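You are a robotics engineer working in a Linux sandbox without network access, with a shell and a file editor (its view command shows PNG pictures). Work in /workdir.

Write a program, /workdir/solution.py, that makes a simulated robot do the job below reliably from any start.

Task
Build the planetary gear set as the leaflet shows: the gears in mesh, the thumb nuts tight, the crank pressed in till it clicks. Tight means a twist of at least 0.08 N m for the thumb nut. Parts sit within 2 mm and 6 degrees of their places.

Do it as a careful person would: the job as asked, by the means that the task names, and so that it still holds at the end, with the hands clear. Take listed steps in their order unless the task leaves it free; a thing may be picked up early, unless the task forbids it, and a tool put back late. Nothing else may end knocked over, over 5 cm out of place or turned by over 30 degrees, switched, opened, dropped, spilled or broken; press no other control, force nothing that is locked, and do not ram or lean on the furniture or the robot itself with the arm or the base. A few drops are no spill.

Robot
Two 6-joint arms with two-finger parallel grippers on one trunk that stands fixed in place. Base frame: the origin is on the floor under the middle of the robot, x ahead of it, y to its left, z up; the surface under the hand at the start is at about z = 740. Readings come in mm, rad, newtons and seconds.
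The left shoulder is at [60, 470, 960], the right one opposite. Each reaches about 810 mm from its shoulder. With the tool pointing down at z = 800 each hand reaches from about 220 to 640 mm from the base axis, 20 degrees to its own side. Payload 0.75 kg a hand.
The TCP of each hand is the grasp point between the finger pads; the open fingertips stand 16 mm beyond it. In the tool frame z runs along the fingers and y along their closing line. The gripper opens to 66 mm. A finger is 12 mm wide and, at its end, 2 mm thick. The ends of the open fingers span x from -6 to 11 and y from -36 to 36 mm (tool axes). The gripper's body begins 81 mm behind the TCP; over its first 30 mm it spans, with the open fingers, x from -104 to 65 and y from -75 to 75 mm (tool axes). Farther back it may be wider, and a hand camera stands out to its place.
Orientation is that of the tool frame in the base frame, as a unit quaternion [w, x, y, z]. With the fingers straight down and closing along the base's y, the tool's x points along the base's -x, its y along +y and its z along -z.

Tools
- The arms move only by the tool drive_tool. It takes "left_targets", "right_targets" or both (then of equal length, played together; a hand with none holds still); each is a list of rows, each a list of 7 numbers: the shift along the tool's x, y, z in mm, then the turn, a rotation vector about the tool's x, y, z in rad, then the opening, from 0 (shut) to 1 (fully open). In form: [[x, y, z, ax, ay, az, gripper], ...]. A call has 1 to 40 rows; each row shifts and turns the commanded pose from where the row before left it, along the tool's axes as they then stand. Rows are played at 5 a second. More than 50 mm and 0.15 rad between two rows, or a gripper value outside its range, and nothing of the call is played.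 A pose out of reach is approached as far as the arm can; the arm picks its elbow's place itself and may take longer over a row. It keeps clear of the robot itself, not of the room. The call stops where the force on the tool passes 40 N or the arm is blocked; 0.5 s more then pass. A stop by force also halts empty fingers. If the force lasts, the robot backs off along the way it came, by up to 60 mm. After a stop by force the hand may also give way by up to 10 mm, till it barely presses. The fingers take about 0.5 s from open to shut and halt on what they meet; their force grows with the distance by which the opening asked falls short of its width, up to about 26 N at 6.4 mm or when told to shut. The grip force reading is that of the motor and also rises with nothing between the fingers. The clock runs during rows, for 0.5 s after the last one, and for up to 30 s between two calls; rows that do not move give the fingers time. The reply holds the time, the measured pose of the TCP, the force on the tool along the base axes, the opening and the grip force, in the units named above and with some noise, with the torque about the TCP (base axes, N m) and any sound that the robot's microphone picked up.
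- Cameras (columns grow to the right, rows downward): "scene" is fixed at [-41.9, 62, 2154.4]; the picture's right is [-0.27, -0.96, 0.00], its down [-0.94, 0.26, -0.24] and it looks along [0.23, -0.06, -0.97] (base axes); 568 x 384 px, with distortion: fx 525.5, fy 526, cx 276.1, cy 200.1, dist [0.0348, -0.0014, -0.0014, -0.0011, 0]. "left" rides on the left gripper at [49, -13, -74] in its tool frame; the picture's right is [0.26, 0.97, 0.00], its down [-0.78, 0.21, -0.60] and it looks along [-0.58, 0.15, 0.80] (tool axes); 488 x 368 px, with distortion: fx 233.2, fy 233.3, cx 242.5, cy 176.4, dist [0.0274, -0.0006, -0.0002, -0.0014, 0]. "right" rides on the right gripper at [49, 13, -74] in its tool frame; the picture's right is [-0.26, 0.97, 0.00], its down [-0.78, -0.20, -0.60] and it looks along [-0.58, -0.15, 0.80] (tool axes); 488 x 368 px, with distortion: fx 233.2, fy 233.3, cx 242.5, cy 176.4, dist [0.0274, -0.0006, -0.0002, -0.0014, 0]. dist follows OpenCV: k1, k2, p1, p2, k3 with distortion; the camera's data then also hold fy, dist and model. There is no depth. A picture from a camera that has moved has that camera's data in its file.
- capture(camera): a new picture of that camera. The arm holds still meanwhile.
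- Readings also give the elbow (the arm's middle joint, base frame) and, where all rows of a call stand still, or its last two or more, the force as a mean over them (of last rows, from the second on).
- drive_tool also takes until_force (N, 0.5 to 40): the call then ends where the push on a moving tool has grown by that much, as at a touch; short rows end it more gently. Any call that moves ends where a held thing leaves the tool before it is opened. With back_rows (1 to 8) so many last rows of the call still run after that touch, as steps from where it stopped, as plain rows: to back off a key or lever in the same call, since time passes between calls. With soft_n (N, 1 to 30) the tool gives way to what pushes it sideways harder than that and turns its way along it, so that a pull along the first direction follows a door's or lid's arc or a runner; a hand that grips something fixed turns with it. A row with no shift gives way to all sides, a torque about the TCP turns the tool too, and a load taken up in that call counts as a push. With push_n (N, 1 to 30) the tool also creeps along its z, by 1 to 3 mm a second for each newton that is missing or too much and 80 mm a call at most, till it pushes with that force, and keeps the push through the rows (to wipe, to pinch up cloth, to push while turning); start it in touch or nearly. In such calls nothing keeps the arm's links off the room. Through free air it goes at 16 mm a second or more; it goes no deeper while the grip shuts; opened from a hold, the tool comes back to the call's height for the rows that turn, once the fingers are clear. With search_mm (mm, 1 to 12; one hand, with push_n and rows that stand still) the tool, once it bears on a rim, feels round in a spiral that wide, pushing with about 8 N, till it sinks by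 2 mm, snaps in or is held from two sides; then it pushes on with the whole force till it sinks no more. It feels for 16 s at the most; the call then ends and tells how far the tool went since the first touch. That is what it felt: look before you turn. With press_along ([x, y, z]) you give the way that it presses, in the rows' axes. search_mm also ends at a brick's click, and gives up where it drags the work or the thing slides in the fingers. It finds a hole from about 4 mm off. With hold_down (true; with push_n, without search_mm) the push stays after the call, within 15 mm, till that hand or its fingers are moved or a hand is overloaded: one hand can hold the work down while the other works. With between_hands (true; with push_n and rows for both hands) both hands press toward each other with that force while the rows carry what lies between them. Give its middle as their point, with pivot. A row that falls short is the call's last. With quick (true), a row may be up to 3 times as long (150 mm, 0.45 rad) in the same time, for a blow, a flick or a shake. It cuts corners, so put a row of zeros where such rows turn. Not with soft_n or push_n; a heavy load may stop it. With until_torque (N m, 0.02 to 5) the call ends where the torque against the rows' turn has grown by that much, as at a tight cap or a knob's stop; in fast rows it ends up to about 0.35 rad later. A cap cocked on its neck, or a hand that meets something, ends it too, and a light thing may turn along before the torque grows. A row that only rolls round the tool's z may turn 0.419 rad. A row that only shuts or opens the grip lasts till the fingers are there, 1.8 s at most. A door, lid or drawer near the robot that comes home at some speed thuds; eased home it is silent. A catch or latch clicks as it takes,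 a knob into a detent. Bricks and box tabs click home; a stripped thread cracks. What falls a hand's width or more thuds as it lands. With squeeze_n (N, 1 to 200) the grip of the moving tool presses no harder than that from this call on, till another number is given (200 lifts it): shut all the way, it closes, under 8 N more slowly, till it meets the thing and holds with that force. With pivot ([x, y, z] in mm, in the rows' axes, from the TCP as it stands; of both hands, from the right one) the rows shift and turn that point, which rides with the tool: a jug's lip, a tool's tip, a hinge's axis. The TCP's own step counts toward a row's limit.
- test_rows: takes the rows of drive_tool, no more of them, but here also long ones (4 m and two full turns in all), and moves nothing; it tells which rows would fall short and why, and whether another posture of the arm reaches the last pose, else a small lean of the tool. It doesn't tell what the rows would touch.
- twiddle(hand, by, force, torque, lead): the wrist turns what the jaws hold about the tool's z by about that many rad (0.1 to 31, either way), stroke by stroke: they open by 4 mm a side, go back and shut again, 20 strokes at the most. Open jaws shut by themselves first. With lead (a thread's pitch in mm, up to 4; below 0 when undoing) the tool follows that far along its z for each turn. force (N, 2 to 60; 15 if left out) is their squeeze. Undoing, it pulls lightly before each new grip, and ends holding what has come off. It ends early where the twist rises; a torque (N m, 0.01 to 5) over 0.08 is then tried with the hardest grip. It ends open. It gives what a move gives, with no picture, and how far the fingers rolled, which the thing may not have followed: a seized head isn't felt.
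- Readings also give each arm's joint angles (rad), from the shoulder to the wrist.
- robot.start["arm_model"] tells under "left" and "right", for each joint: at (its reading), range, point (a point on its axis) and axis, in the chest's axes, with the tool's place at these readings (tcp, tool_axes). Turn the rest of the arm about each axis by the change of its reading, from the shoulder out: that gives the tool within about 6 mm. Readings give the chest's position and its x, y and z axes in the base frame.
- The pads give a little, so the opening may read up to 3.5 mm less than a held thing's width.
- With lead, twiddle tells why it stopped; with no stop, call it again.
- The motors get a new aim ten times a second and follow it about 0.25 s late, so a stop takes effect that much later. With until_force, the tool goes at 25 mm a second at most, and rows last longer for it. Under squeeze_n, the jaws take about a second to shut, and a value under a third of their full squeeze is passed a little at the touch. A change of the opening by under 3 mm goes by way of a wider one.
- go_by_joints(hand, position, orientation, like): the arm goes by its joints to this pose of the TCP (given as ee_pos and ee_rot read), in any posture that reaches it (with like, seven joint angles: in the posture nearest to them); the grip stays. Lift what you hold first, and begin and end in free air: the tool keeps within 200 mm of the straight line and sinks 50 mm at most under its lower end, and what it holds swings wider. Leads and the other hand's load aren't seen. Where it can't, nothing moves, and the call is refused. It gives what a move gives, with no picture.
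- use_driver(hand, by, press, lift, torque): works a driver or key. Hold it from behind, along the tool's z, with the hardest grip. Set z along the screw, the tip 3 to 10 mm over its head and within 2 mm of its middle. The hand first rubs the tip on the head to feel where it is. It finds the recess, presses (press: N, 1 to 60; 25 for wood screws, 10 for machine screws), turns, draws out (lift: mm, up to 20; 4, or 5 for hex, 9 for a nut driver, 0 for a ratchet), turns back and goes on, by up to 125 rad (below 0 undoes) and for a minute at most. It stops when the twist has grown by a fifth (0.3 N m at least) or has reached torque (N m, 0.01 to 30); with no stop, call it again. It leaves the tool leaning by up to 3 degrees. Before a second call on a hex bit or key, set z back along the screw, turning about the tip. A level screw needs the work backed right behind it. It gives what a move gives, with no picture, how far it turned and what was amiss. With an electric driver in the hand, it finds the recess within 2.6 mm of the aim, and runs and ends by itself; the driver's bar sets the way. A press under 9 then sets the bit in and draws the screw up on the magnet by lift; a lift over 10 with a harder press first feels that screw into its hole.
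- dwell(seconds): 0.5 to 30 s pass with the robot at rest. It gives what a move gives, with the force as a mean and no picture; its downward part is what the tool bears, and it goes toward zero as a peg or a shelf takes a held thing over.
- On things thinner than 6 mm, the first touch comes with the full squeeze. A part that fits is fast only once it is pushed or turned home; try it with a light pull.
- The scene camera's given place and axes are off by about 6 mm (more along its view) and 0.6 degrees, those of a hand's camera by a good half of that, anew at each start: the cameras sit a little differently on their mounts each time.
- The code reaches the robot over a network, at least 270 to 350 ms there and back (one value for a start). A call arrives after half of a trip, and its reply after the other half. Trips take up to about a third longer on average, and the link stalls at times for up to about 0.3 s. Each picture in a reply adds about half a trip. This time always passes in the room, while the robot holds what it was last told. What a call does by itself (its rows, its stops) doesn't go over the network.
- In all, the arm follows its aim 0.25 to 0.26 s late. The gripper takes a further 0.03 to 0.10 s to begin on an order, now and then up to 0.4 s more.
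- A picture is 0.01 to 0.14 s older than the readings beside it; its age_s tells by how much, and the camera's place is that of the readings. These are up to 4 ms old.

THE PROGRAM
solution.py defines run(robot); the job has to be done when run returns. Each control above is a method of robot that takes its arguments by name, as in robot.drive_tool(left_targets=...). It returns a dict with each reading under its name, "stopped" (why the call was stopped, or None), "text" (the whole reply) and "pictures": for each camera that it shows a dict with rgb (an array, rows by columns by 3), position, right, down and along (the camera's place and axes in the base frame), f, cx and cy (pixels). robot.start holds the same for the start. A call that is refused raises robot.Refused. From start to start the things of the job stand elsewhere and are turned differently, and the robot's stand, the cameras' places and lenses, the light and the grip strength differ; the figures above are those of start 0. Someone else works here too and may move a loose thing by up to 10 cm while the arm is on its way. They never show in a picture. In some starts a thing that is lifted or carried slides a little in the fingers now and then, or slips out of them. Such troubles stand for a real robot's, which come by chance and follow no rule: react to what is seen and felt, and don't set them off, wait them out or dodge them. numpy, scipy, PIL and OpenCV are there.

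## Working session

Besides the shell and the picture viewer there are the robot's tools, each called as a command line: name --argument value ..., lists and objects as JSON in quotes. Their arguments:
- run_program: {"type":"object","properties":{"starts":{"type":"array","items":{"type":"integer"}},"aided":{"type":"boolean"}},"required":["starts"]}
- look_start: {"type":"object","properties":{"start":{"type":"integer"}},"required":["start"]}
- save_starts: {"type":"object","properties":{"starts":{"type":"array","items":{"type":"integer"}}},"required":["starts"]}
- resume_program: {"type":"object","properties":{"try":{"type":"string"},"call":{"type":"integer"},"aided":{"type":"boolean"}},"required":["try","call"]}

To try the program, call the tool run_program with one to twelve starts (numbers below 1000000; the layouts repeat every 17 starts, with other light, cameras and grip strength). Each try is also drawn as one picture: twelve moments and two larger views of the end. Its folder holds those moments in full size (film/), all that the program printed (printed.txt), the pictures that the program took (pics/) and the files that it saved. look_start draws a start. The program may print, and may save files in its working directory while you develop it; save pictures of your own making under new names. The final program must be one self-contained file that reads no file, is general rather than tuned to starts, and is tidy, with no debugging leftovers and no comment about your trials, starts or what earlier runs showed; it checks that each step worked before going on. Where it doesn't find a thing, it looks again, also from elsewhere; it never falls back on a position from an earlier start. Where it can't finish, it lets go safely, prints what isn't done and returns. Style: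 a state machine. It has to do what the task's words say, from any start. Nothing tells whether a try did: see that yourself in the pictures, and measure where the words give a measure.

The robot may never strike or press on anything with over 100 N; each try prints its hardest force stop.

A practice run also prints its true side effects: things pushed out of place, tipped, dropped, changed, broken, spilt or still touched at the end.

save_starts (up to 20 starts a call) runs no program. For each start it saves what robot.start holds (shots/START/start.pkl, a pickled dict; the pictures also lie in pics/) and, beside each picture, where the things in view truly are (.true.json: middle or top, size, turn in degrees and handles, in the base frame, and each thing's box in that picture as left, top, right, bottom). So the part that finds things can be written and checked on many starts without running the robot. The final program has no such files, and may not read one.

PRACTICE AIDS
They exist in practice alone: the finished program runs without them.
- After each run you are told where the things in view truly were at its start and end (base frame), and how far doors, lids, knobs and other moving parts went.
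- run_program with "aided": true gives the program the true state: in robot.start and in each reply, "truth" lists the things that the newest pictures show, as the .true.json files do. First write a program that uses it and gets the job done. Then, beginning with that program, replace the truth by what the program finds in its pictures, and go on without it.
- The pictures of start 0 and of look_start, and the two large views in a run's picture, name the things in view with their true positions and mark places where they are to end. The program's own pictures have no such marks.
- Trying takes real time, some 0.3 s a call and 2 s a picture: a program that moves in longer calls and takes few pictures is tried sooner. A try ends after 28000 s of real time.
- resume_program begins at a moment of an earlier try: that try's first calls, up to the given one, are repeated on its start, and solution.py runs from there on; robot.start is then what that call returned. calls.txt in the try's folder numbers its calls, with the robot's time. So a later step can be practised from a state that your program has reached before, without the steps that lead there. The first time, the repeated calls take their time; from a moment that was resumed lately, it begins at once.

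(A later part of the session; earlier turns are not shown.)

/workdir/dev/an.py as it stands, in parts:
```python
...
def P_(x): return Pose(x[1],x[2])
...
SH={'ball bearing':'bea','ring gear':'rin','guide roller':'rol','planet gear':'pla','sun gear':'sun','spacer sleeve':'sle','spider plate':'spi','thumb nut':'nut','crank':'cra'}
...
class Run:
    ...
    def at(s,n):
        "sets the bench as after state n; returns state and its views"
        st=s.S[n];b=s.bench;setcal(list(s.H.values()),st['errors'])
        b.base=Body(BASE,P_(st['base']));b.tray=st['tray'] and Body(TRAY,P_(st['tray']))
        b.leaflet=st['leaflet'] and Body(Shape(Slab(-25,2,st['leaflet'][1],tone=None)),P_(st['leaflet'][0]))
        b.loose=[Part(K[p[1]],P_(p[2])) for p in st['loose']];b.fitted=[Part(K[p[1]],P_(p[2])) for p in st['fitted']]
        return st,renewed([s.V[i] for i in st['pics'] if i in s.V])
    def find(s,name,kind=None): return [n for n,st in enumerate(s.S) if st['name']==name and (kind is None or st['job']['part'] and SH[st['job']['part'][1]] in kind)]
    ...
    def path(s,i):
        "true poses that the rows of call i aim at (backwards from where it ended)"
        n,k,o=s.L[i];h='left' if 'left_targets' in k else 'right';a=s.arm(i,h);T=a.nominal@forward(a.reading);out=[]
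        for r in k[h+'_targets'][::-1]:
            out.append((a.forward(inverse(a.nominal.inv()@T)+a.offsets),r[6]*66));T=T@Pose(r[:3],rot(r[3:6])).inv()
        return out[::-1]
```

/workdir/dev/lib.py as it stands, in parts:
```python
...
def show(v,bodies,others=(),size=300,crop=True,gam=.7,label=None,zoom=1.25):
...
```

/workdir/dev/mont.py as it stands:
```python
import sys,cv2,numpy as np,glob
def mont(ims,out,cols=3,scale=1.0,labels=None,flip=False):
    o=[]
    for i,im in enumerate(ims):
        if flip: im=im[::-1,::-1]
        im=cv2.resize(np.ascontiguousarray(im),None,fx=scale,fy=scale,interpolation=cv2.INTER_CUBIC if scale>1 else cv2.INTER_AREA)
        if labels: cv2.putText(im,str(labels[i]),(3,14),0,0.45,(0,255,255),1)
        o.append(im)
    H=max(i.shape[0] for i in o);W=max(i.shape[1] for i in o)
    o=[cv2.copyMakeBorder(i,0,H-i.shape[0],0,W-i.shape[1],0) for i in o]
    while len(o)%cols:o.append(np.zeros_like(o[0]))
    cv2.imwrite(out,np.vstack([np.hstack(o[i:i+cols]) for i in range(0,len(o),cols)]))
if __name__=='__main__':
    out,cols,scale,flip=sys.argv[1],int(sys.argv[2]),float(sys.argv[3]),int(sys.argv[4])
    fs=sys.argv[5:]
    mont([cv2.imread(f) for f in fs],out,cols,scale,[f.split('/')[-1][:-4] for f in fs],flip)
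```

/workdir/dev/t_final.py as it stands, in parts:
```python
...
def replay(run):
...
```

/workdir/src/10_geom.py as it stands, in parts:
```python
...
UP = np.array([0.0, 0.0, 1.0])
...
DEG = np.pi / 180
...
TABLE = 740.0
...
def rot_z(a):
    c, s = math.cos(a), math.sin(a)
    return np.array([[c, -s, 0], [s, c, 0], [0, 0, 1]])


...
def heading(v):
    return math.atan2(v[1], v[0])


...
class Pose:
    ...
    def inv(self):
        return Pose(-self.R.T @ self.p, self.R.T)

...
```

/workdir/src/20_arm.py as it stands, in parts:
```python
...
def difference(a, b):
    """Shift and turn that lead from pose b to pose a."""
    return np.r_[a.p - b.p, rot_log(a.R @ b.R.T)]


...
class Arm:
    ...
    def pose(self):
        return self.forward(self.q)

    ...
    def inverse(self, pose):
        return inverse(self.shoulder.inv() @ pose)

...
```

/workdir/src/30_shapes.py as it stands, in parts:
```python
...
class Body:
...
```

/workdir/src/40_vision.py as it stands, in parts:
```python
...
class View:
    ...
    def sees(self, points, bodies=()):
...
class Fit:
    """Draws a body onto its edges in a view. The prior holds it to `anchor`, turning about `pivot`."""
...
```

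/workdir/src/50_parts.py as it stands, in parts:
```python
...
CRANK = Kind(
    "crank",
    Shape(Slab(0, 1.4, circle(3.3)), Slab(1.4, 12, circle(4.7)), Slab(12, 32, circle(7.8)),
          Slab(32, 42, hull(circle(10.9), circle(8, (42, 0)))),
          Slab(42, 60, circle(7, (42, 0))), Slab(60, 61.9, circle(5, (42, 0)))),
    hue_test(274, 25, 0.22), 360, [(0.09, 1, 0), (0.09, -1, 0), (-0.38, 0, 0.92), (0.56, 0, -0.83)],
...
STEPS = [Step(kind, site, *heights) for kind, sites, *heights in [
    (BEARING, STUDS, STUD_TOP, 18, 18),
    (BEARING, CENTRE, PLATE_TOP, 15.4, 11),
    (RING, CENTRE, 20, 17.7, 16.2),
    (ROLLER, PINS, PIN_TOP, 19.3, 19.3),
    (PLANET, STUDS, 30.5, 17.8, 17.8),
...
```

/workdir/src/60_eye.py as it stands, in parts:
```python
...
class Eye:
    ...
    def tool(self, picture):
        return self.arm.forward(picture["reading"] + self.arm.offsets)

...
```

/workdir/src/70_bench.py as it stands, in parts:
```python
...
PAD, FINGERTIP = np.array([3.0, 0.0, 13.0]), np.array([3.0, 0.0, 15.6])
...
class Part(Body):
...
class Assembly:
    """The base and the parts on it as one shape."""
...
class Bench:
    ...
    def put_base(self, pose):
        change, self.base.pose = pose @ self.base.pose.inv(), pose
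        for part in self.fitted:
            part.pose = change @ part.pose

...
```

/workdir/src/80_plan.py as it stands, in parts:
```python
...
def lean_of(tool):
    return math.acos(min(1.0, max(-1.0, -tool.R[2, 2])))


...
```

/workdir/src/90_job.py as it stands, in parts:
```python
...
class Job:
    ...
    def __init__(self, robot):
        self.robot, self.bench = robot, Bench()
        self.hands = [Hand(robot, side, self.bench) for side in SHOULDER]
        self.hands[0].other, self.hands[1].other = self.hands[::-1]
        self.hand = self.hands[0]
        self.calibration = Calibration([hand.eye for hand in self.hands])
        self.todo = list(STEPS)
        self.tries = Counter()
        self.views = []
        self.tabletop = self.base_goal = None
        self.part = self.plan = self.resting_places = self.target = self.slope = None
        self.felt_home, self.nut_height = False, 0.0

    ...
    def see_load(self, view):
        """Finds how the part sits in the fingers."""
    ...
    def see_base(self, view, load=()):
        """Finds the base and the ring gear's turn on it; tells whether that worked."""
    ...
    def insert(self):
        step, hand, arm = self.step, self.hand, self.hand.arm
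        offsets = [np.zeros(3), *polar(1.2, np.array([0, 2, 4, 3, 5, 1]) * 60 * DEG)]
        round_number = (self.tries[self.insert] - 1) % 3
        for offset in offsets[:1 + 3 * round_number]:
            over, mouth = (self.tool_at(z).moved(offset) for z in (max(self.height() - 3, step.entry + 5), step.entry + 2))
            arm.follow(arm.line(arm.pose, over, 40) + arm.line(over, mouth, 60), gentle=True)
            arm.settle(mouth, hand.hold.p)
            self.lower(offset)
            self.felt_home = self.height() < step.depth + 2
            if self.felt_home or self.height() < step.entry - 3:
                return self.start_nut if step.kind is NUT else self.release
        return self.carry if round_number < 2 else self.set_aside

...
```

View /workdir/v/a.png

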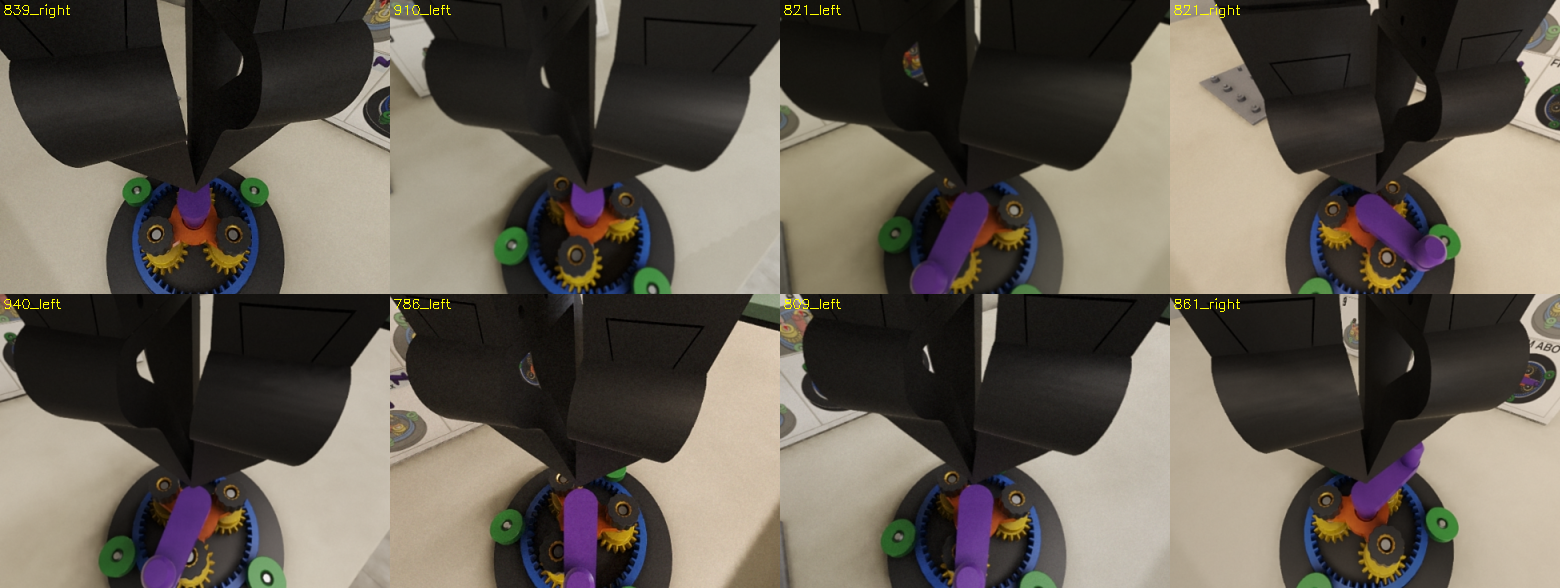

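```bash
cd /workdir && md5sum solution.py /tmp/final_v4.py
```

```text
d2aa9e6bb9ef405d2e747424dc5ddac2  solution.py
d2aa9e6bb9ef405d2e747424dc5ddac2  /tmp/final_v4.py
```

run_program --starts '[143,144,145,146,147,148,149,150]'

```text
start 143: the program ran to its end; ended at 1416 s after 731 calls; force stops 0; side effects: none; picture: runs/031_start143/film.png
truly, at the start (base frame, mm): gear set base middle [424.0, 100.0, 775.0], turned -90.0 degrees; ball bearing middle [377.0, 399.0, 756.0], turned -90.0 degrees; ball bearing middle [377.0, 354.0, 756.0], turned -90.0 degrees; ball bearing middle [376.0, 309.0, 756.0], turned -90.0 degrees; ball bearing middle [376.0, 264.0, 756.0], turned -90.0 degrees; ring gear middle [552.0, -96.0, 747.0], turned 4.0 degrees; planet gear middle [350.0, -71.0, 751.0], turned -171.0 degrees; spacer sleeve middle [577.0, 225.0, 753.0], turned 78.0 degrees; planet gear middle [398.0, -170.0, 751.0], turned 70.0 degrees; spacer sleeve middle [550.0, 310.0, 753.0], turned 49.0 degrees; planet gear middle [334.0, -208.0, 751.0], turned 90.0 degrees; spacer sleeve middle [421.0, 345.0, 759.0], turned 134.0 degrees; guide roller middle [538.0, 159.0, 750.0], turned 73.0 degrees; guide roller middle [225.0, 408.0, 750.0], turned 89.0 degrees; sun gear middle [549.0, 358.0, 763.0], turned 124.0 degrees; spider plate middle [517.0, -255.0, 744.0], turned -102.0 degrees
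truly, at the end (base frame, mm): gear set base middle [390.0, 50.0, 775.0], turned -90.0 degrees; ring gear middle [391.0, 50.0, 763.0], turned 21.0 degrees; planet gear middle [376.0, 24.0, 769.0], turned -175.0 degrees; planet gear middle [421.0, 50.0, 769.0], turned 144.0 degrees; planet gear middle [376.0, 76.0, 769.0], turned -176.0 degrees; guide roller middle [424.0, -6.0, 770.0], turned 47.0 degrees; guide roller middle [423.0, 107.0, 770.0], turned 144.0 degrees; guide roller middle [325.0, 49.0, 770.0], turned 59.0 degrees; spider plate middle [398.0, 51.0, 795.0], turned -90.0 degrees; thumb nut middle [375.0, 76.0, 807.0], turned 62.0 degrees; thumb nut middle [376.0, 24.0, 807.0], turned -3.0 degrees; thumb nut middle [420.0, 50.0, 807.0], turned -177.0 degrees; crank middle [375.0, 65.0, 818.0], turned 136.0 degrees; peg board middle [425.0, 331.0, 764.0], turned -91.0 degrees

start 144: the program ran to its end; ended at 1469 s after 768 calls; force stops 0; side effects: none; picture: runs/031_start144/film.png
truly, at the start (base frame, mm): gear set base middle [434.0, 20.0, 775.0], turned -87.0 degrees; ball bearing middle [391.0, 294.0, 756.0], turned -94.0 degrees; ball bearing middle [388.0, 250.0, 756.0], turned -94.0 degrees; ball bearing middle [385.0, 205.0, 756.0], turned -94.0 degrees; ball bearing middle [382.0, 160.0, 756.0], turned -94.0 degrees; ring gear middle [489.0, -178.0, 747.0], turned 25.0 degrees; planet gear middle [295.0, -125.0, 751.0], turned 6.0 degrees; spacer sleeve middle [280.0, -57.0, 753.0], turned -95.0 degrees; planet gear middle [294.0, -233.0, 751.0], turned -162.0 degrees; spacer sleeve middle [248.0, 148.0, 753.0], turned 158.0 degrees; planet gear middle [433.0, -319.0, 751.0], turned -143.0 degrees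; spacer sleeve middle [271.0, 189.0, 753.0], turned -104.0 degrees; guide roller middle [326.0, 283.0, 750.0], turned -85.0 degrees; guide roller middle [262.0, 87.0, 750.0], turned -88.0 degrees; guide roller middle [246.0, 11.0, 750.0], turned 126.0 degrees; sun gear middle [469.0, 390.0, 763.0], turned -180.0 degrees
truly, at the end (base frame, mm): gear set base middle [392.0, 31.0, 775.0], turned -95.0 degrees; ring gear middle [392.0, 31.0, 763.0], turned -10.0 degrees; planet gear middle [380.0, 58.0, 769.0], turned -48.0 degrees; planet gear middle [422.0, 28.0, 769.0], turned 113.0 degrees; planet gear middle [375.0, 6.0, 769.0], turned -127.0 degrees; guide roller middle [327.0, 37.0, 770.0], turned -122.0 degrees; guide roller middle [430.0, 84.0, 770.0], turned -78.0 degrees; guide roller middle [419.0, -29.0, 770.0], turned 46.0 degrees; sun gear middle [392.0, 31.0, 776.0], turned 132.0 degrees; spider plate middle [389.0, 38.0, 795.0], turned 25.0 degrees; thumb nut middle [379.0, 58.0, 807.0], turned -59.0 degrees; thumb nut middle [422.0, 28.0, 807.0], turned -132.0 degrees; thumb nut middle [375.0, 6.0, 807.0], turned 141.0 degrees; crank middle [408.0, 20.0, 818.0], turned -35.0 degrees; peg board middle [435.0, 224.0, 764.0], turned -94.0 degrees

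start 145: the program ran to its end; ended at 1420 s after 747 calls; force stops 0; side effects: none; picture: runs/031_start145/film.png
truly, at the start (base frame, mm): gear set base middle [421.0, -80.0, 775.0], turned -92.0 degrees; ball bearing middle [405.0, 252.0, 756.0], turned -91.0 degrees; ball bearing middle [404.0, 207.0, 756.0], turned -90.0 degrees; ball bearing middle [404.0, 162.0, 756.0], turned -90.0 degrees; ball bearing middle [404.0, 117.0, 756.0], turned -90.0 degrees; ring gear middle [484.0, -293.0, 747.0], turned -132.0 degrees; planet gear middle [334.0, -210.0, 751.0], turned -80.0 degrees; spacer sleeve middle [599.0, 12.0, 753.0], turned -22.0 degrees; planet gear middle [567.0, -475.0, 751.0], turned -102.0 degrees; spacer sleeve middle [347.0, 42.0, 753.0], turned -9.0 degrees; planet gear middle [322.0, -332.0, 751.0], turned -60.0 degrees; spacer sleeve middle [263.0, 162.0, 753.0], turned -154.0 degrees; guide roller middle [257.0, -92.0, 750.0], turned -52.0 degrees; guide roller middle [520.0, 308.0, 750.0], turned 126.0 degrees; guide roller middle [278.0, 53.0, 750.0], turned 143.0 degrees; sun gear middle [594.0, 228.0, 763.0], turned 5.0 degrees
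truly, at the end (base frame, mm): gear set base middle [393.0, -53.0, 775.0], turned -93.0 degrees; ring gear middle [393.0, -53.0, 763.0], turned -143.0 degrees; planet gear middle [380.0, -26.0, 769.0], turned -87.0 degrees; planet gear middle [377.0, -78.0, 769.0], turned -45.0 degrees; planet gear middle [423.0, -55.0, 769.0], turned -46.0 degrees; guide roller middle [328.0, -49.0, 770.0], turned -52.0 degrees; guide roller middle [429.0, 1.0, 770.0], turned 83.0 degrees; guide roller middle [422.0, -112.0, 770.0], turned 116.0 degrees; spider plate middle [401.0, -54.0, 795.0], turned -94.0 degrees; thumb nut middle [423.0, -55.0, 807.0], turned 82.0 degrees; thumb nut middle [379.0, -26.0, 807.0], turned -45.0 degrees; thumb nut middle [376.0, -78.0, 807.0], turned -19.0 degrees; crank middle [413.0, -59.0, 818.0], turned -18.0 degrees; peg board middle [454.0, 185.0, 764.0], turned -90.0 degrees

start 146: the program ran to its end; ended at 1504 s after 797 calls; force stops 0; side effects: none; picture: runs/031_start146/film.png
truly, at the start (base frame, mm): gear set base middle [488.0, 24.0, 775.0], turned 97.0 degrees; ball bearing middle [382.0, 301.0, 756.0], turned -89.0 degrees; ball bearing middle [383.0, 256.0, 756.0], turned -89.0 degrees; ball bearing middle [383.0, 211.0, 756.0], turned -89.0 degrees; ball bearing middle [384.0, 166.0, 756.0], turned -89.0 degrees; ring gear middle [512.0, -157.0, 747.0], turned 114.0 degrees; planet gear middle [273.0, -357.0, 751.0], turned -134.0 degrees; spacer sleeve middle [327.0, 85.0, 753.0], turned 139.0 degrees; planet gear middle [260.0, -99.0, 751.0], turned 4.0 degrees; spacer sleeve middle [560.0, 151.0, 753.0], turned -106.0 degrees; planet gear middle [423.0, -354.0, 751.0], turned 107.0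 degrees; spacer sleeve middle [334.0, -57.0, 753.0], turned 167.0 degrees; guide roller middle [285.0, 320.0, 750.0], turned -158.0 degrees; guide roller middle [404.0, 363.0, 750.0], turned 34.0 degrees; guide roller middle [482.0, 398.0, 750.0], turned 172.0 degrees; sun gear middle [265.0, 202.0, 763.0], turned 169.0 degrees
truly, at the end (base frame, mm): gear set base middle [395.0, 42.0, 775.0], turned 90.0 degrees; ring gear middle [395.0, 42.0, 763.0], turned 62.0 degrees; planet gear middle [410.0, 16.0, 769.0], turned 116.0 degrees; planet gear middle [410.0, 68.0, 769.0], turned 33.0 degrees; planet gear middle [365.0, 42.0, 769.0], turned 56.0 degrees; guide roller middle [460.0, 42.0, 770.0], turned -54.0 degrees; guide roller middle [362.0, -15.0, 770.0], turned -8.0 degrees; guide roller middle [362.0, 98.0, 770.0], turned 146.0 degrees; spider plate middle [398.0, 36.0, 795.0], turned -150.0 degrees; thumb nut middle [365.0, 42.0, 807.0], turned -48.0 degrees; thumb nut middle [410.0, 16.0, 807.0], turned -166.0 degrees; thumb nut middle [410.0, 68.0, 807.0], turned -103.0 degrees; crank middle [380.0, 57.0, 818.0], turned 136.0 degrees; peg board middle [432.0, 234.0, 764.0], turned -89.0 degrees

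start 147: the program ran to its end; ended at 1536 s after 809 calls; force stops 0; side effects: none; picture: runs/031_start147/film.png
truly, at the start (base frame, mm): gear set base middle [440.0, 45.0, 775.0], turned 23.0 degrees; ball bearing middle [413.0, 332.0, 756.0], turned -91.0 degrees; ball bearing middle [412.0, 287.0, 756.0], turned -91.0 degrees; ball bearing middle [411.0, 242.0, 756.0], turned -91.0 degrees; ball bearing middle [410.0, 197.0, 756.0], turned -91.0 degrees; ring gear middle [530.0, -139.0, 747.0], turned 178.0 degrees; planet gear middle [313.0, -191.0, 751.0], turned -37.0 degrees; spacer sleeve middle [320.0, 202.0, 753.0], turned -144.0 degrees; planet gear middle [359.0, -265.0, 751.0], turned 15.0 degrees; spacer sleeve middle [588.0, 85.0, 753.0], turned 25.0 degrees; planet gear middle [429.0, -337.0, 751.0], turned -87.0 degrees; spacer sleeve middle [340.0, 311.0, 753.0], turned -30.0 degrees; guide roller middle [267.0, -31.0, 750.0], turned 35.0 degrees; guide roller middle [284.0, 317.0, 750.0], turned -165.0 degrees; guide roller middle [510.0, 436.0, 750.0], turned -104.0 degrees; sun gear middle [253.0, 234.0, 763.0], turned -145.0 degrees
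truly, at the end (base frame, mm): gear set base middle [393.0, 49.0, 775.0], turned 23.0 degrees; ring gear middle [392.0, 50.0, 763.0], turned -156.0 degrees; planet gear middle [423.0, 45.0, 769.0], turned 69.0 degrees; planet gear middle [381.0, 77.0, 769.0], turned -52.0 degrees; planet gear middle [375.0, 26.0, 769.0], turned -33.0 degrees; guide roller middle [418.0, -11.0, 770.0], turned 84.0 degrees; guide roller middle [328.0, 58.0, 770.0], turned 170.0 degrees; guide roller middle [432.0, 101.0, 770.0], turned -141.0 degrees; sun gear middle [393.0, 48.0, 776.0], turned -136.0 degrees; spider plate middle [400.0, 48.0, 795.0], turned -97.0 degrees; thumb nut middle [423.0, 45.0, 807.0], turned -116.0 degrees; thumb nut middle [375.0, 25.0, 807.0], turned -123.0 degrees; thumb nut middle [381.0, 77.0, 807.0], turned 77.0 degrees; crank middle [400.0, 29.0, 818.0], turned -68.0 degrees; peg board middle [460.0, 263.0, 764.0], turned -91.0 degrees

start 148: the program ran to its end; ended at 1773 s after 893 calls; force stops 0; side effects: none; picture: runs/031_start148/film.png
truly, at the start (base frame, mm): gear set base middle [421.0, -42.0, 775.0], turned -112.0 degrees; ball bearing middle [438.0, 279.0, 756.0], turned -100.0 degrees; ball bearing middle [430.0, 235.0, 756.0], turned -100.0 degrees; ball bearing middle [422.0, 190.0, 756.0], turned -100.0 degrees; ball bearing middle [415.0, 146.0, 756.0], turned -100.0 degrees; ring gear middle [521.0, -232.0, 747.0], turned -92.0 degrees; planet gear middle [570.0, -328.0, 751.0], turned 177.0 degrees; spacer sleeve middle [547.0, 342.0, 753.0], turned 117.0 degrees; planet gear middle [526.0, -398.0, 751.0], turned 174.0 degrees; spacer sleeve middle [480.0, 188.0, 759.0], turned 72.0 degrees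; planet gear middle [231.0, -323.0, 751.0], turned -175.0 degrees; spacer sleeve middle [255.0, -56.0, 753.0], turned 146.0 degrees; guide roller middle [561.0, 67.0, 750.0], turned -80.0 degrees; guide roller middle [335.0, 253.0, 750.0], turned 138.0 degrees; guide roller middle [278.0, 178.0, 750.0], turned -156.0 degrees; sun gear middle [310.0, 106.0, 763.0], turned -99.0 degrees
truly, at the end (base frame, mm): gear set base middle [403.0, -49.0, 775.0], turned -119.0 degrees; ring gear middle [403.0, -49.0, 763.0], turned -46.0 degrees; planet gear middle [377.0, -65.0, 769.0], turned -142.0 degrees; planet gear middle [402.0, -19.0, 769.0], turned -144.0 degrees; planet gear middle [429.0, -64.0, 769.0], turned -82.0 degrees; guide roller middle [404.0, -114.0, 770.0], turned -83.0 degrees; guide roller middle [459.0, -15.0, 770.0], turned -96.0 degrees; guide roller middle [345.0, -18.0, 770.0], turned -160.0 degrees; sun gear middle [403.0, -50.0, 775.0], turned -144.0 degrees; spider plate middle [397.0, -53.0, 795.0], turned 122.0 degrees; thumb nut middle [377.0, -65.0, 807.0], turned -62.0 degrees; thumb nut middle [429.0, -64.0, 807.0], turned 25.0 degrees; thumb nut middle [402.0, -19.0, 807.0], turned 15.0 degrees; crank middle [431.0, -47.0, 794.0], turned -37.0 degrees; peg board middle [475.0, 204.0, 764.0], turned -100.0 degrees
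Not fitted: 1 x crank

start 149: the program ran to its end; ended at 1460 s after 763 calls; force stops 0; side effects: none; picture: runs/031_start149/film.png
truly, at the start (base frame, mm): gear set base middle [519.0, -22.0, 775.0], turned 95.0 degrees; ball bearing middle [428.0, 328.0, 756.0], turned -80.0 degrees; ball bearing middle [435.0, 284.0, 756.0], turned -80.0 degrees; ball bearing middle [443.0, 240.0, 756.0], turned -80.0 degrees; ball bearing middle [452.0, 195.0, 756.0], turned -79.0 degrees; ring gear middle [341.0, -212.0, 747.0], turned 153.0 degrees; planet gear middle [505.0, -278.0, 751.0], turned 89.0 degrees; spacer sleeve middle [326.0, -13.0, 753.0], turned -4.0 degrees; planet gear middle [581.0, -399.0, 751.0], turned 19.0 degrees; spacer sleeve middle [552.0, 97.0, 753.0], turned -49.0 degrees; planet gear middle [331.0, -350.0, 751.0], turned -142.0 degrees; spacer sleeve middle [608.0, 91.0, 753.0], turned -14.0 degrees; guide roller middle [704.0, 276.0, 750.0], turned 64.0 degrees; guide roller middle [613.0, 150.0, 750.0], turned 148.0 degrees; guide roller middle [280.0, 301.0, 750.0], turned 53.0 degrees; sun gear middle [322.0, 53.0, 763.0], turned -26.0 degrees
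truly, at the end (base frame, mm): gear set base middle [394.0, -39.0, 775.0], turned 94.0 degrees; ring gear middle [394.0, -40.0, 763.0], turned 164.0 degrees; planet gear middle [407.0, -13.0, 769.0], turned 120.0 degrees; planet gear middle [364.0, -42.0, 769.0], turned 60.0 degrees; planet gear middle [411.0, -64.0, 769.0], turned -99.0 degrees; guide roller middle [459.0, -35.0, 770.0], turned 57.0 degrees; guide roller middle [365.0, -98.0, 770.0], turned 118.0 degrees; guide roller middle [357.0, 14.0, 770.0], turned 26.0 degrees; sun gear middle [393.0, -39.0, 776.0], turned -33.0 degrees; spider plate middle [386.0, -40.0, 795.0], turned 94.0 degrees; thumb nut middle [407.0, -12.0, 807.0], turned -45.0 degrees; thumb nut middle [364.0, -42.0, 807.0], turned -73.0 degrees; thumb nut middle [411.0, -64.0, 807.0], turned 101.0 degrees; crank middle [387.0, -20.0, 818.0], turned 109.0 degrees; peg board middle [488.0, 270.0, 764.0], turned -80.0 degrees

start 150: the program ran to its end; ended at 1382 s after 729 calls; force stops 0; side effects: none; picture: runs/031_start150/film.png
truly, at the start (base frame, mm): gear set base middle [395.0, -52.0, 775.0], turned -89.0 degrees; ball bearing middle [393.0, 258.0, 756.0], turned -93.0 degrees; ball bearing middle [391.0, 213.0, 756.0], turned -93.0 degrees; ball bearing middle [389.0, 169.0, 756.0], turned -93.0 degrees; ball bearing middle [387.0, 124.0, 756.0], turned -93.0 degrees; ring gear middle [467.0, -248.0, 747.0], turned -78.0 degrees; planet gear middle [215.0, -294.0, 751.0], turned -174.0 degrees; spacer sleeve middle [584.0, 229.0, 753.0], turned -64.0 degrees; planet gear middle [578.0, -219.0, 751.0], turned -15.0 degrees; spacer sleeve middle [496.0, 115.0, 759.0], turned -36.0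 degrees; planet gear middle [320.0, -306.0, 751.0], turned -169.0 degrees; spacer sleeve middle [606.0, 55.0, 753.0], turned 6.0 degrees; guide roller middle [537.0, -6.0, 750.0], turned 73.0 degrees; guide roller middle [404.0, 64.0, 750.0], turned -107.0 degrees; guide roller middle [285.0, 161.0, 750.0], turned 11.0 degrees; sun gear middle [285.0, 94.0, 763.0], turned 114.0 degrees
truly, at the end (base frame, mm): gear set base middle [395.0, -53.0, 775.0], turned -88.0 degrees; ring gear middle [395.0, -53.0, 763.0], turned -84.0 degrees; planet gear middle [381.0, -79.0, 769.0], turned -157.0 degrees; planet gear middle [425.0, -52.0, 769.0], turned 22.0 degrees; planet gear middle [379.0, -28.0, 769.0], turned -77.0 degrees; guide roller middle [429.0, -108.0, 770.0], turned 122.0 degrees; guide roller middle [426.0, 5.0, 770.0], turned -117.0 degrees; guide roller middle [330.0, -55.0, 770.0], turned -109.0 degrees; spider plate middle [402.0, -53.0, 795.0], turned -88.0 degrees; thumb nut middle [381.0, -79.0, 807.0], turned -108.0 degrees; thumb nut middle [425.0, -52.0, 807.0], turned 10.0 degrees; thumb nut middle [379.0, -27.0, 807.0], turned 16.0 degrees; crank middle [381.0, -68.0, 818.0], turned -133.0 degrees; peg board middle [440.0, 188.0, 764.0], turned -93.0 degrees
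```

```bash
cd /workdir; for s in 143 144 145 146 147 148 149 150; do echo "== $s"; cat runs/031_start$s/printed.txt; done; grep capture runs/031_start148/calls.txt | tail -70 | awk '{printf "%s@%s ",$1,$2}'; echo; ls runs/031_start148/pics/*.png | tail -70 | xargs -n1 basename | tr '\n' ' '; python dev/mont.py v/b.png 4 0.7 1 $(for s in 143 144 145 146 147 149 150; do ls runs/031_start$s/pics/*.png | tail -1; done)
```

```text
== 143
== 144
== 145
== 146
== 147
== 148
Not fitted: 1 x crank
== 149
== 150
660@1308.1 668@1323.2 692@1354.2 696@1364.9 715@1401.5 743@1458.3 745@1461.8 749@1474.6 753@1487.8 757@1500.6 761@1512.6 763@1516.7 765@1522.5 767@1525.5 769@1530.0 771@1534.5 775@1574.6 777@1577.9 779@1581.1 781@1584.2 783@1587.1 785@1590.4 787@1593.8 789@1597.1 791@1600.2 795@1608.6 797@1611.9 799@1615.1 801@1618.2 803@1621.3 805@1624.5 807@1627.7 809@1630.9 811@1634.0 815@1643.3 817@1646.6 819@1649.9 821@1652.9 823@1655.7 825@1658.8 827@1662.0 829@1665.2 831@1668.3 835@1676.4 837@1679.8 839@1682.9 841@1685.9 843@1688.7 845@1692.0 847@1695.2 849@1698.4 851@1701.4 855@1710.3 857@1713.5 859@1716.7 861@1719.8 863@1722.8 865@1726.1 867@1729.3 869@1732.5 871@1735.5 875@1743.0 877@1746.2 879@1749.4 881@1752.4 883@1755.5 885@1758.8 887@1762.0 889@1765.2 891@1768.2 
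717_right.png 725_right.png 750_right.png 754_left.png 773_left.png 802_right.png 804_right.png 808_left.png 812_right.png 817_left.png 821_right.png 823_right.png 825_right.png 827_right.png 829_right.png 831_right.png 835_left.png 837_left.png 840_left.png 842_left.png 844_left.png 846_left.png 848_left.png 850_left.png 852_left.png 856_right.png 858_right.png 860_right.png 862_right.png 864_right.png 866_right.png 868_right.png 870_right.png 872_right.png 876_left.png 878_left.png 880_left.png 882_left.png 884_left.png 886_left.png 888_left.png 891_left.png 893_left.png 897_right.png 899_right.png 901_right.png 903_right.png 905_right.png 907_right.png 909_right.png 911_right.png 913_right.png 917_left.png 919_left.png 921_left.png 923_left.png 925_left.png 927_left.png 929_left.png 931_left.png 933_left.png 937_right.png 939_right.png 941_right.png 943_right.png 946_right.png 948_right.png 950_right.png 952_right.png 954_right.png 
```

View /workdir/v/b.png

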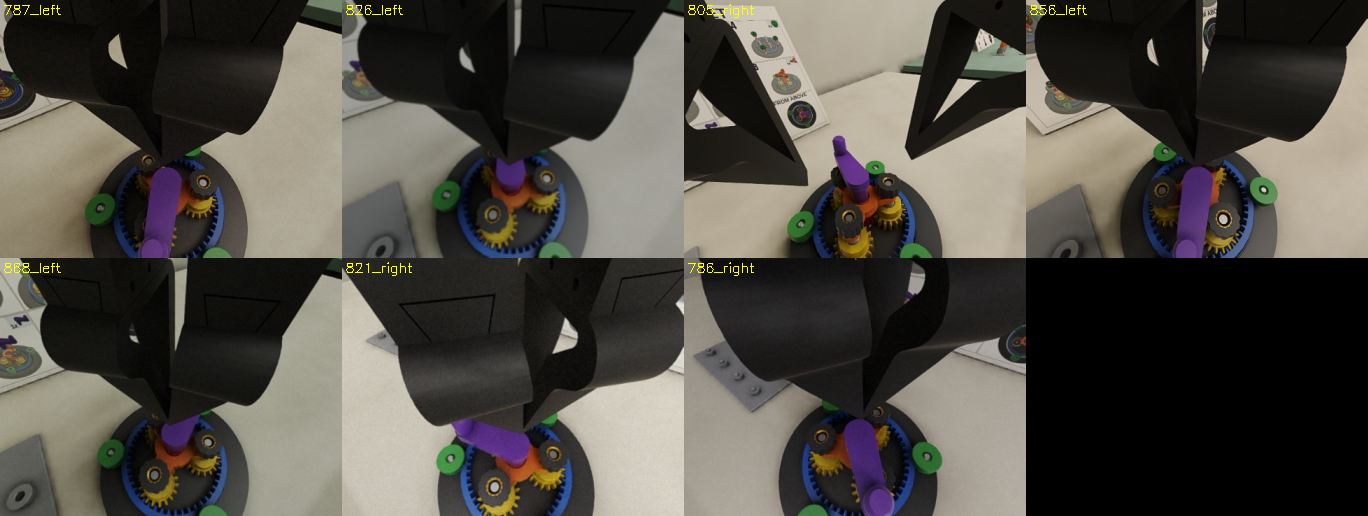

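```bash
cd /workdir && python dev/mont.py v/a.png 4 0.8 1 $(for n in 725_right 750_right 754_left 773_left 802_right 804_right 808_left 812_right 817_left 821_right 827_right 829_right; do echo runs/031_start148/pics/$n.png; done); sed -n 692,746p runs/031_start148/calls.txt | awk '{printf "%s@%s%s ",$1,$2,($4=="drive_tool"?"":":"$4)}'
```

```text
692@1354.2:capture 693@1359.5 694@1360.6:go_by_joints 695@1364.6 696@1364.9:capture 697@1373.7 698@1374.8 699@1375.9 700@1377.0 701@1378.0 702@1379.1 703@1380.2 704@1381.3 705@1382.4 706@1383.5 707@1384.6 708@1385.7 709@1386.8 710@1387.8 711@1388.9 712@1390.0 713@1391.6 714@1401.1 715@1401.5:capture 716@1404.4 717@1405.5 718@1406.5 719@1408.0 720@1411.7 721@1413.6 722@1417.3 723@1419.2 724@1422.8 725@1424.5 726@1430.8 727@1431.8:go_by_joints 728@1437.1 729@1439.4 730@1440.5 731@1441.5 732@1442.9 733@1445.2 734@1446.3 735@1447.4 736@1448.7 737@1450.0 738@1451.0 739@1452.1 740@1453.2 741@1454.7 742@1458.0 743@1458.3:capture 744@1461.5 745@1461.8:capture 746@1467.6 
```

View /workdir/v/a.png

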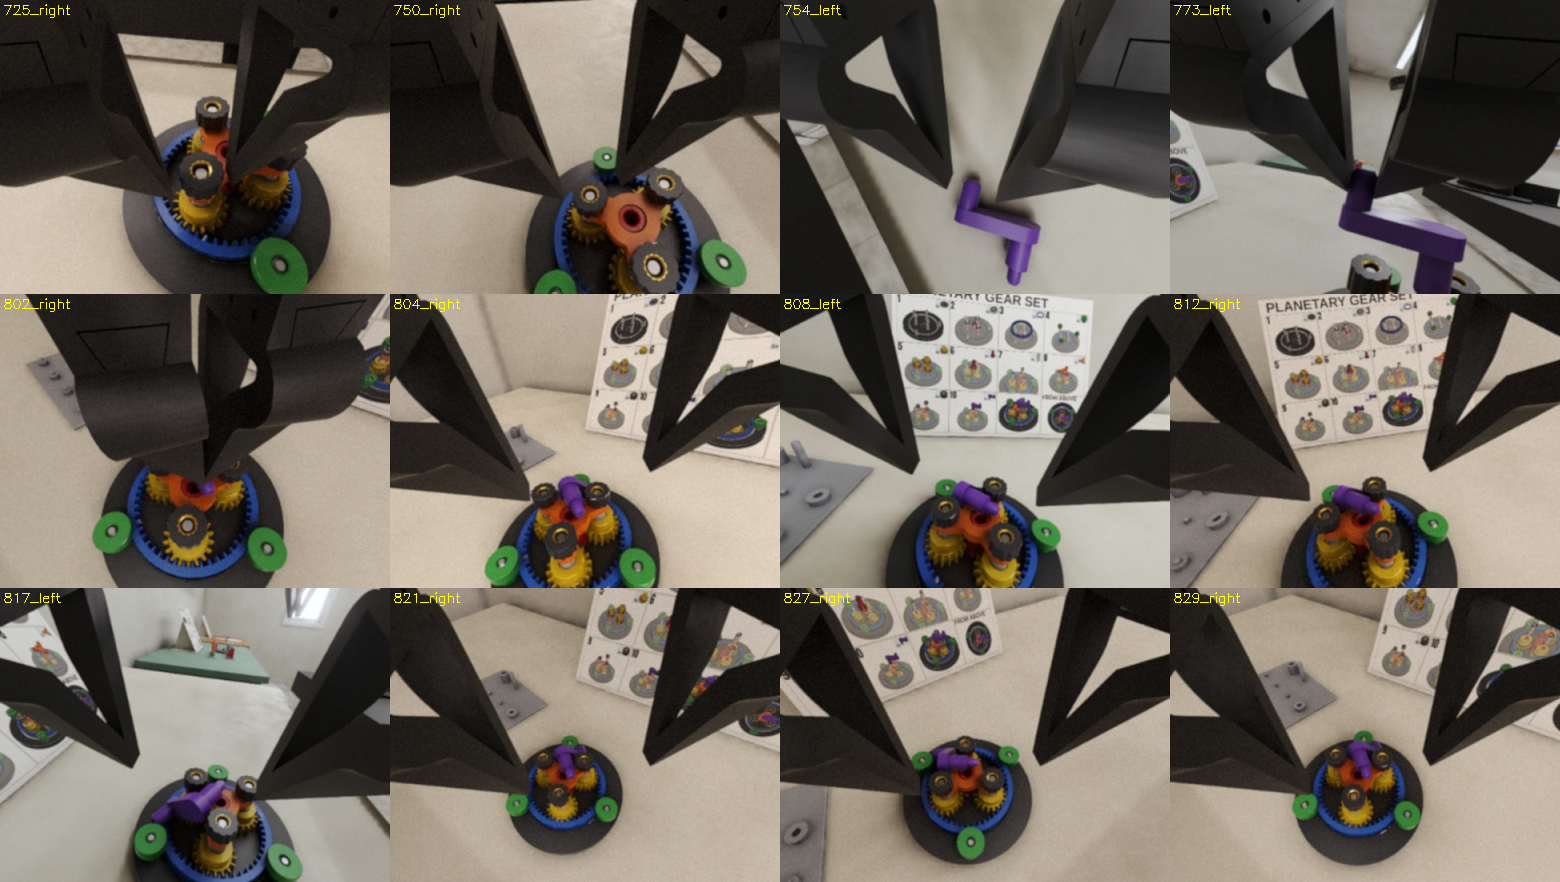

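```bash
cd /workdir && cat > /tmp/t2.py <<'E'
import sys,glob; sys.path.insert(0,'dev')
from an import *
for run in sys.argv[1:]:
    run=os.path.basename(run)
    try: R=Run(run)
    except Exception as e: print(run,e);continue
    o=[]
    for n in R.find('sight','cra'):
        st,V=R.at(n);j=st['job'];b=R.bench;v=V[-1];held=v.tool@P_(st['hold'])
        g=lambda s,k:[e[1] for e in s['ev'] if e[0]==k]
        nx=R.S[n+1]
        o.append('grip%s lean%.0f shaft%d socket%d load%.2f base%.2f/%.0f'%(P_(j['plan'][3])(PAD).round().astype(int),lean_of(v.tool)/DEG,v.sees(held.p[None])[0],v.sees(b.base.pose(58.8*UP)[None])[0],max(x[2] for x in g(st,'load')),*max(g(st,'base'),key=lambda x:x[3])[2:])+(' rocks%d h%.1f'%(len(g(nx,'rock')),g(nx,'height')[-1]) if nx['name']=='insert' else ' '+nx['name']))
    early=['%s#%d'%(SH[R.S[n]['job']['part'][1]],n) for n in R.find('insert') if not R.S[n]['job']['felt_home'] and R.S[n+1]['name'] in('release','start_nut')]
    print(run,*o,early or '',sep=' | ')
E
(OMP_NUM_THREADS=1 python /tmp/t2.py runs/028_* runs/029_* > /tmp/a.txt &  OMP_NUM_THREADS=1 python /tmp/t2.py runs/027_* runs/024_* runs/022_* > /tmp/b.txt; wait); cat /tmp/a.txt /tmp/b.txt; cat dev/t_final.py
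```

```text
028_start118 | grip[42  0 53] lean55 shaft0 socket0 load0.85 base0.90/86 rocks0 h47.5 | 
028_start119 | grip[42  0 53] lean55 shaft0 socket0 load0.69 base0.94/141 rocks0 h49.1 | 
028_start120 | grip[42  0 53] lean55 shaft1 socket1 load0.83 base0.76/245 rocks0 h48.0 | 
028_start121 | grip[42  0 53] lean55 shaft0 socket0 load0.71 base0.79/231 rocks0 h48.7 | 
028_start122 | grip[42  0 53] lean50 shaft0 socket0 load0.71 base0.70/248 rocks0 h48.9 | 
028_start123 | 
028_start124 | grip[42  0 53] lean50 shaft0 socket0 load0.82 base0.81/251 rocks0 h48.4 | 
028_start125 | grip[42  0 53] lean55 shaft0 socket0 load0.80 base0.82/106 rocks0 h49.6 | 
029_start126 | grip[42  0 53] lean45 shaft0 socket0 load0.85 base0.85/223 rocks0 h49.0 | 
029_start127 | grip[42  0 53] lean50 shaft0 socket0 load0.75 base0.66/211 rocks0 h49.4 | 
029_start128 | grip[42  0 53] lean55 shaft0 socket0 load0.83 base0.91/75 rocks0 h49.5 | 
029_start129 | grip[42  0 53] lean50 shaft0 socket0 load0.85 base0.79/183 rocks0 h47.6 | 
029_start130 | grip[42  0 53] lean55 shaft1 socket1 load0.76 base0.70/173 rocks0 h48.7 | 
029_start131 | grip[42  0 53] lean55 shaft0 socket0 load0.83 base0.75/88 rocks0 h48.2 | 
029_start133 | grip[42  0 53] lean45 shaft0 socket0 load0.85 base0.84/241 rocks0 h48.8 | 
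029_start140 | grip[42  0 53] lean50 shaft0 socket0 load0.70 base0.83/199 rocks0 h49.0 | 
027_start110 | grip[42  0 53] lean50 shaft0 socket0 load0.77 base0.84/239 rocks0 h48.7 | 
027_start111 | grip[42  0 53] lean55 shaft0 socket0 load0.85 base0.79/109 rocks0 h48.5 | 
027_start112 | 
027_start113 | grip[42  0 53] lean55 shaft1 socket1 load0.91 base0.67/252 rocks0 h48.2 | 
027_start114 | grip[42  0 53] lean55 shaft0 socket0 load0.86 base0.81/88 rocks0 h48.4 | 
027_start115 | grip[42  0 53] lean50 shaft0 socket0 load0.81 base0.82/227 rocks0 h47.5 | 
027_start116 | grip[42  0 53] lean45 shaft0 socket0 load0.87 base0.88/303 rocks0 h49.0 | 
027_start117 | grip[42  0 53] lean55 shaft0 socket0 load0.77 base0.76/67 rocks0 h48.7 | 
024_start71 | grip[42  0 53] lean55 shaft0 socket0 load0.83 base0.81/122 rocks0 h48.4 | ['rol#69']
024_start72 | grip[42  0 53] lean55 shaft1 socket1 load0.77 base0.70/212 rocks0 h48.1 | 
024_start75 | grip[42  0 53] lean45 shaft0 socket0 load0.84 base0.81/250 rocks0 h48.0 | 
024_start76 | grip[42  0 53] lean51 shaft0 socket0 load0.80 base0.85/283 rocks0 h47.2 | 
024_start77 | grip[42  0 53] lean55 shaft1 socket1 load0.87 base0.74/214 rocks0 h48.6 | 
024_start78 | grip[42  0 53] lean50 shaft0 socket0 load0.89 base0.86/245 rocks0 h48.2 | 
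024_start79 | grip[42  0 53] lean55 shaft0 socket0 load0.90 base0.75/85 rocks0 h49.6 | 
024_start80 | grip[42  0 53] lean55 shaft0 socket0 load0.86 base0.86/94 rocks0 h49.6 | 
022_start65 | 
022_start66 | grip[42  0 53] lean55 shaft0 socket0 load0.85 base0.82/47 rocks0 h48.7 | 
022_start67 | grip[42  0 53] lean55 shaft0 socket0 load0.84 base0.84/85 rocks0 h47.7 | 
022_start68 | grip[42  0 53] lean55 shaft1 socket1 load0.89 base0.79/239 rocks0 h48.1 | 
022_start69 | grip[42  0 53] lean55 shaft1 socket1 load0.76 base0.73/167 rocks0 h48.9 | 
022_start70 | grip[42  0 53] lean55 shaft0 socket0 load0.70 base0.79/223 rocks0 h48.9 | 
022_start73 | grip[42  0 53] lean40 shaft0 socket0 load0.76 base0.70/225 rocks0 h48.2 | 
022_start74 | grip[42  0 53] lean55 shaft0 socket0 load0.84 base0.85/107 rocks0 h49.5 | 
"replays survey..take_stock of a final-build run from its pictures (needs shots/START/start.pkl)"
import sys,json; sys.path.insert(0,'dev')
from tops import *
def replay(run):
    r=Fake();r.start=pickle.load(open('shots/%s/start.pkl'%run.split('start')[1],'rb'));j=Job(r);E={h.side:h.eye for h in j.hands};V=[]
    for f in sorted(glob.glob(f'runs/{run}/pics/*.png')):
        n,side=os.path.basename(f)[:-4].split('_')
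        if int(n)==0 or side not in E: continue
        p=json.load(open(f[:-3]+'json'));p['rgb']=cv2.imread(f)[...,::-1].copy();e=E[side]
        V.append(e.view(dict(p,n=n,eye=e,gap=66.,reading=inverse(e.arm.nominal.inv()@camera_pose(p)@e.stated.inv()))))
    b=j.bench;j.views=V[:18];rest=V[18:];b.base=find_base(j.views);look=Hand.look;Hand.look=lambda s,*a:renewed([rest.pop(0)])[0];j.calibrate();j.take_stock();Hand.look=look
    return j,renewed(V)
if __name__=='__main__':
    run=sys.argv[1];j,V=replay(run);b=j.bench;V=V[:30]
    for p in b.loose: print(p.kind.name,p.middle,p.pose.R[2,2].round(2),round(confirmation(V,b,p),2))
    pickle.dump(dict(views=[({k:v.picture[k] for k in('rgb','f','fy','cx','cy','dist')},v.camera,v.tool,v.gap) for v in V],base=b.base.pose,tray=b.tray and b.tray.pose,leaflet=b.leaflet,loose=[(p.kind.name,p.pose) for p in b.loose],tabletop=j.tabletop,start=j.robot.start['pictures']),open(f'/tmp/top/{run}.pkl','wb'))
    mont([draw(colour_top(V),j.tabletop)],'/tmp/m.png',1,4,None,True)
```

save_starts --starts '[148]'

```text
shots/148: start.pkl, pics/000_scene.true.json, pics/000_right.true.json, pics/000_left.true.json
```

```bash
cd /workdir && cat > /tmp/t3.py <<'E'
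import sys; sys.path.insert(0,'dev')
from t_final import *
j,V=replay('031_start148');b=j.bench;W={v.picture['n']:v for v in V}
def view(n,gap): p=dict(W[n].picture,gap=gap);return p['eye'].view(p)
b.loose=[];b.base.pose=Pose([403,-49,TABLE],rot_z(heading(np.array([429-403,-64+49,0]))))
b.fitted=[Part(s.kind,b.base.pose@Pose(s.site+s.seat*UP)) for s in STEPS[:-1]];j.todo=STEPS[-1:]
fits=[];F=lib.Fit.__init__
def spy(s,v,body,*a,**k): F(s,v,body,*a,**k);fits.append(s)
lib.Fit.__init__=spy
def base(n,gap,load=()):
    del fits[:];ok=j.see_base(view(n,gap),load);f=max(fits,key=lambda f:f.support)
    print(n,ok,'socket',b.base.pose(58.8*UP).round(1),'yaw %.1f'%(heading(b.base.pose.R[:,0])/DEG),'q%.2f s%.0f n%d'%(f.quality,f.support,len(fits)))
base('750',32);P0=b.base.pose
for n in '808','817': base(n,66)
b.put_base(P0)
v=view('773',12.6);print('lean',lean_of(v.tool)/DEG,'q',j.hands[0].arm.inverse(v.tool).round(2))
pad=v.tool(PAD);yaw=heading(pad-P0.p);T=Pose(pad,rot_z(yaw))@Pose([-42,0,-53])
j.hand=j.hands[0];j.part=Part(CRANK,T);j.hand.hold=v.tool.inv()@T;del fits[:];j.see_load(v);H=v.tool@j.hand.hold
print('load',[round(f.quality,2) for f in fits[:4]],max(f.quality for f in fits),H.p.round(1),(difference(H,T)/[1,1,1,DEG,DEG,DEG]).round(1))
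base('773',12.6,[Body(CRANK.shape,H)])
mont([show(v,[Part(CRANK,H),Body(Assembly(b),b.base.pose)],[],size=900,zoom=1.6)],'v/a.png',1)
E
OMP_NUM_THREADS=1 python /tmp/t3.py
```

```text
Traceback (most recent call last):
  File "/tmp/t3.py", line 7, in <module>
    fits=[];F=lib.Fit.__init__
              ^^^
NameError: name 'lib' is not defined
```

View /workdir/v/a.png

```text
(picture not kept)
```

```bash
cd /workdir && sed -i 's/lib\.Fit/Fit/g' /tmp/t3.py && OMP_NUM_THREADS=1 python /tmp/t3.py
```

```text
750 True socket [397.1 -44.6 798.8] yaw -27.9 q0.64 s608 n4
808 True socket [397.7 -43.9 798.8] yaw -27.9 q0.63 s649 n1
817 True socket [396.3 -44.  798.8] yaw -27.8 q0.56 s666 n1
lean 54.895493794794405 q [-0.7   0.88  1.09 -1.08  0.97  1.67]
load [np.float64(0.84), np.float64(0.84), np.float64(0.83), np.float64(0.27)] 0.8387145545276894 [396.7 -38.7 806.1] [ 1.2  5.6 -1.1  2.9 -0.3 -4.8]
773 True socket [395.6 -44.2 799.6] yaw -28.0 q0.70 s69 n1
```

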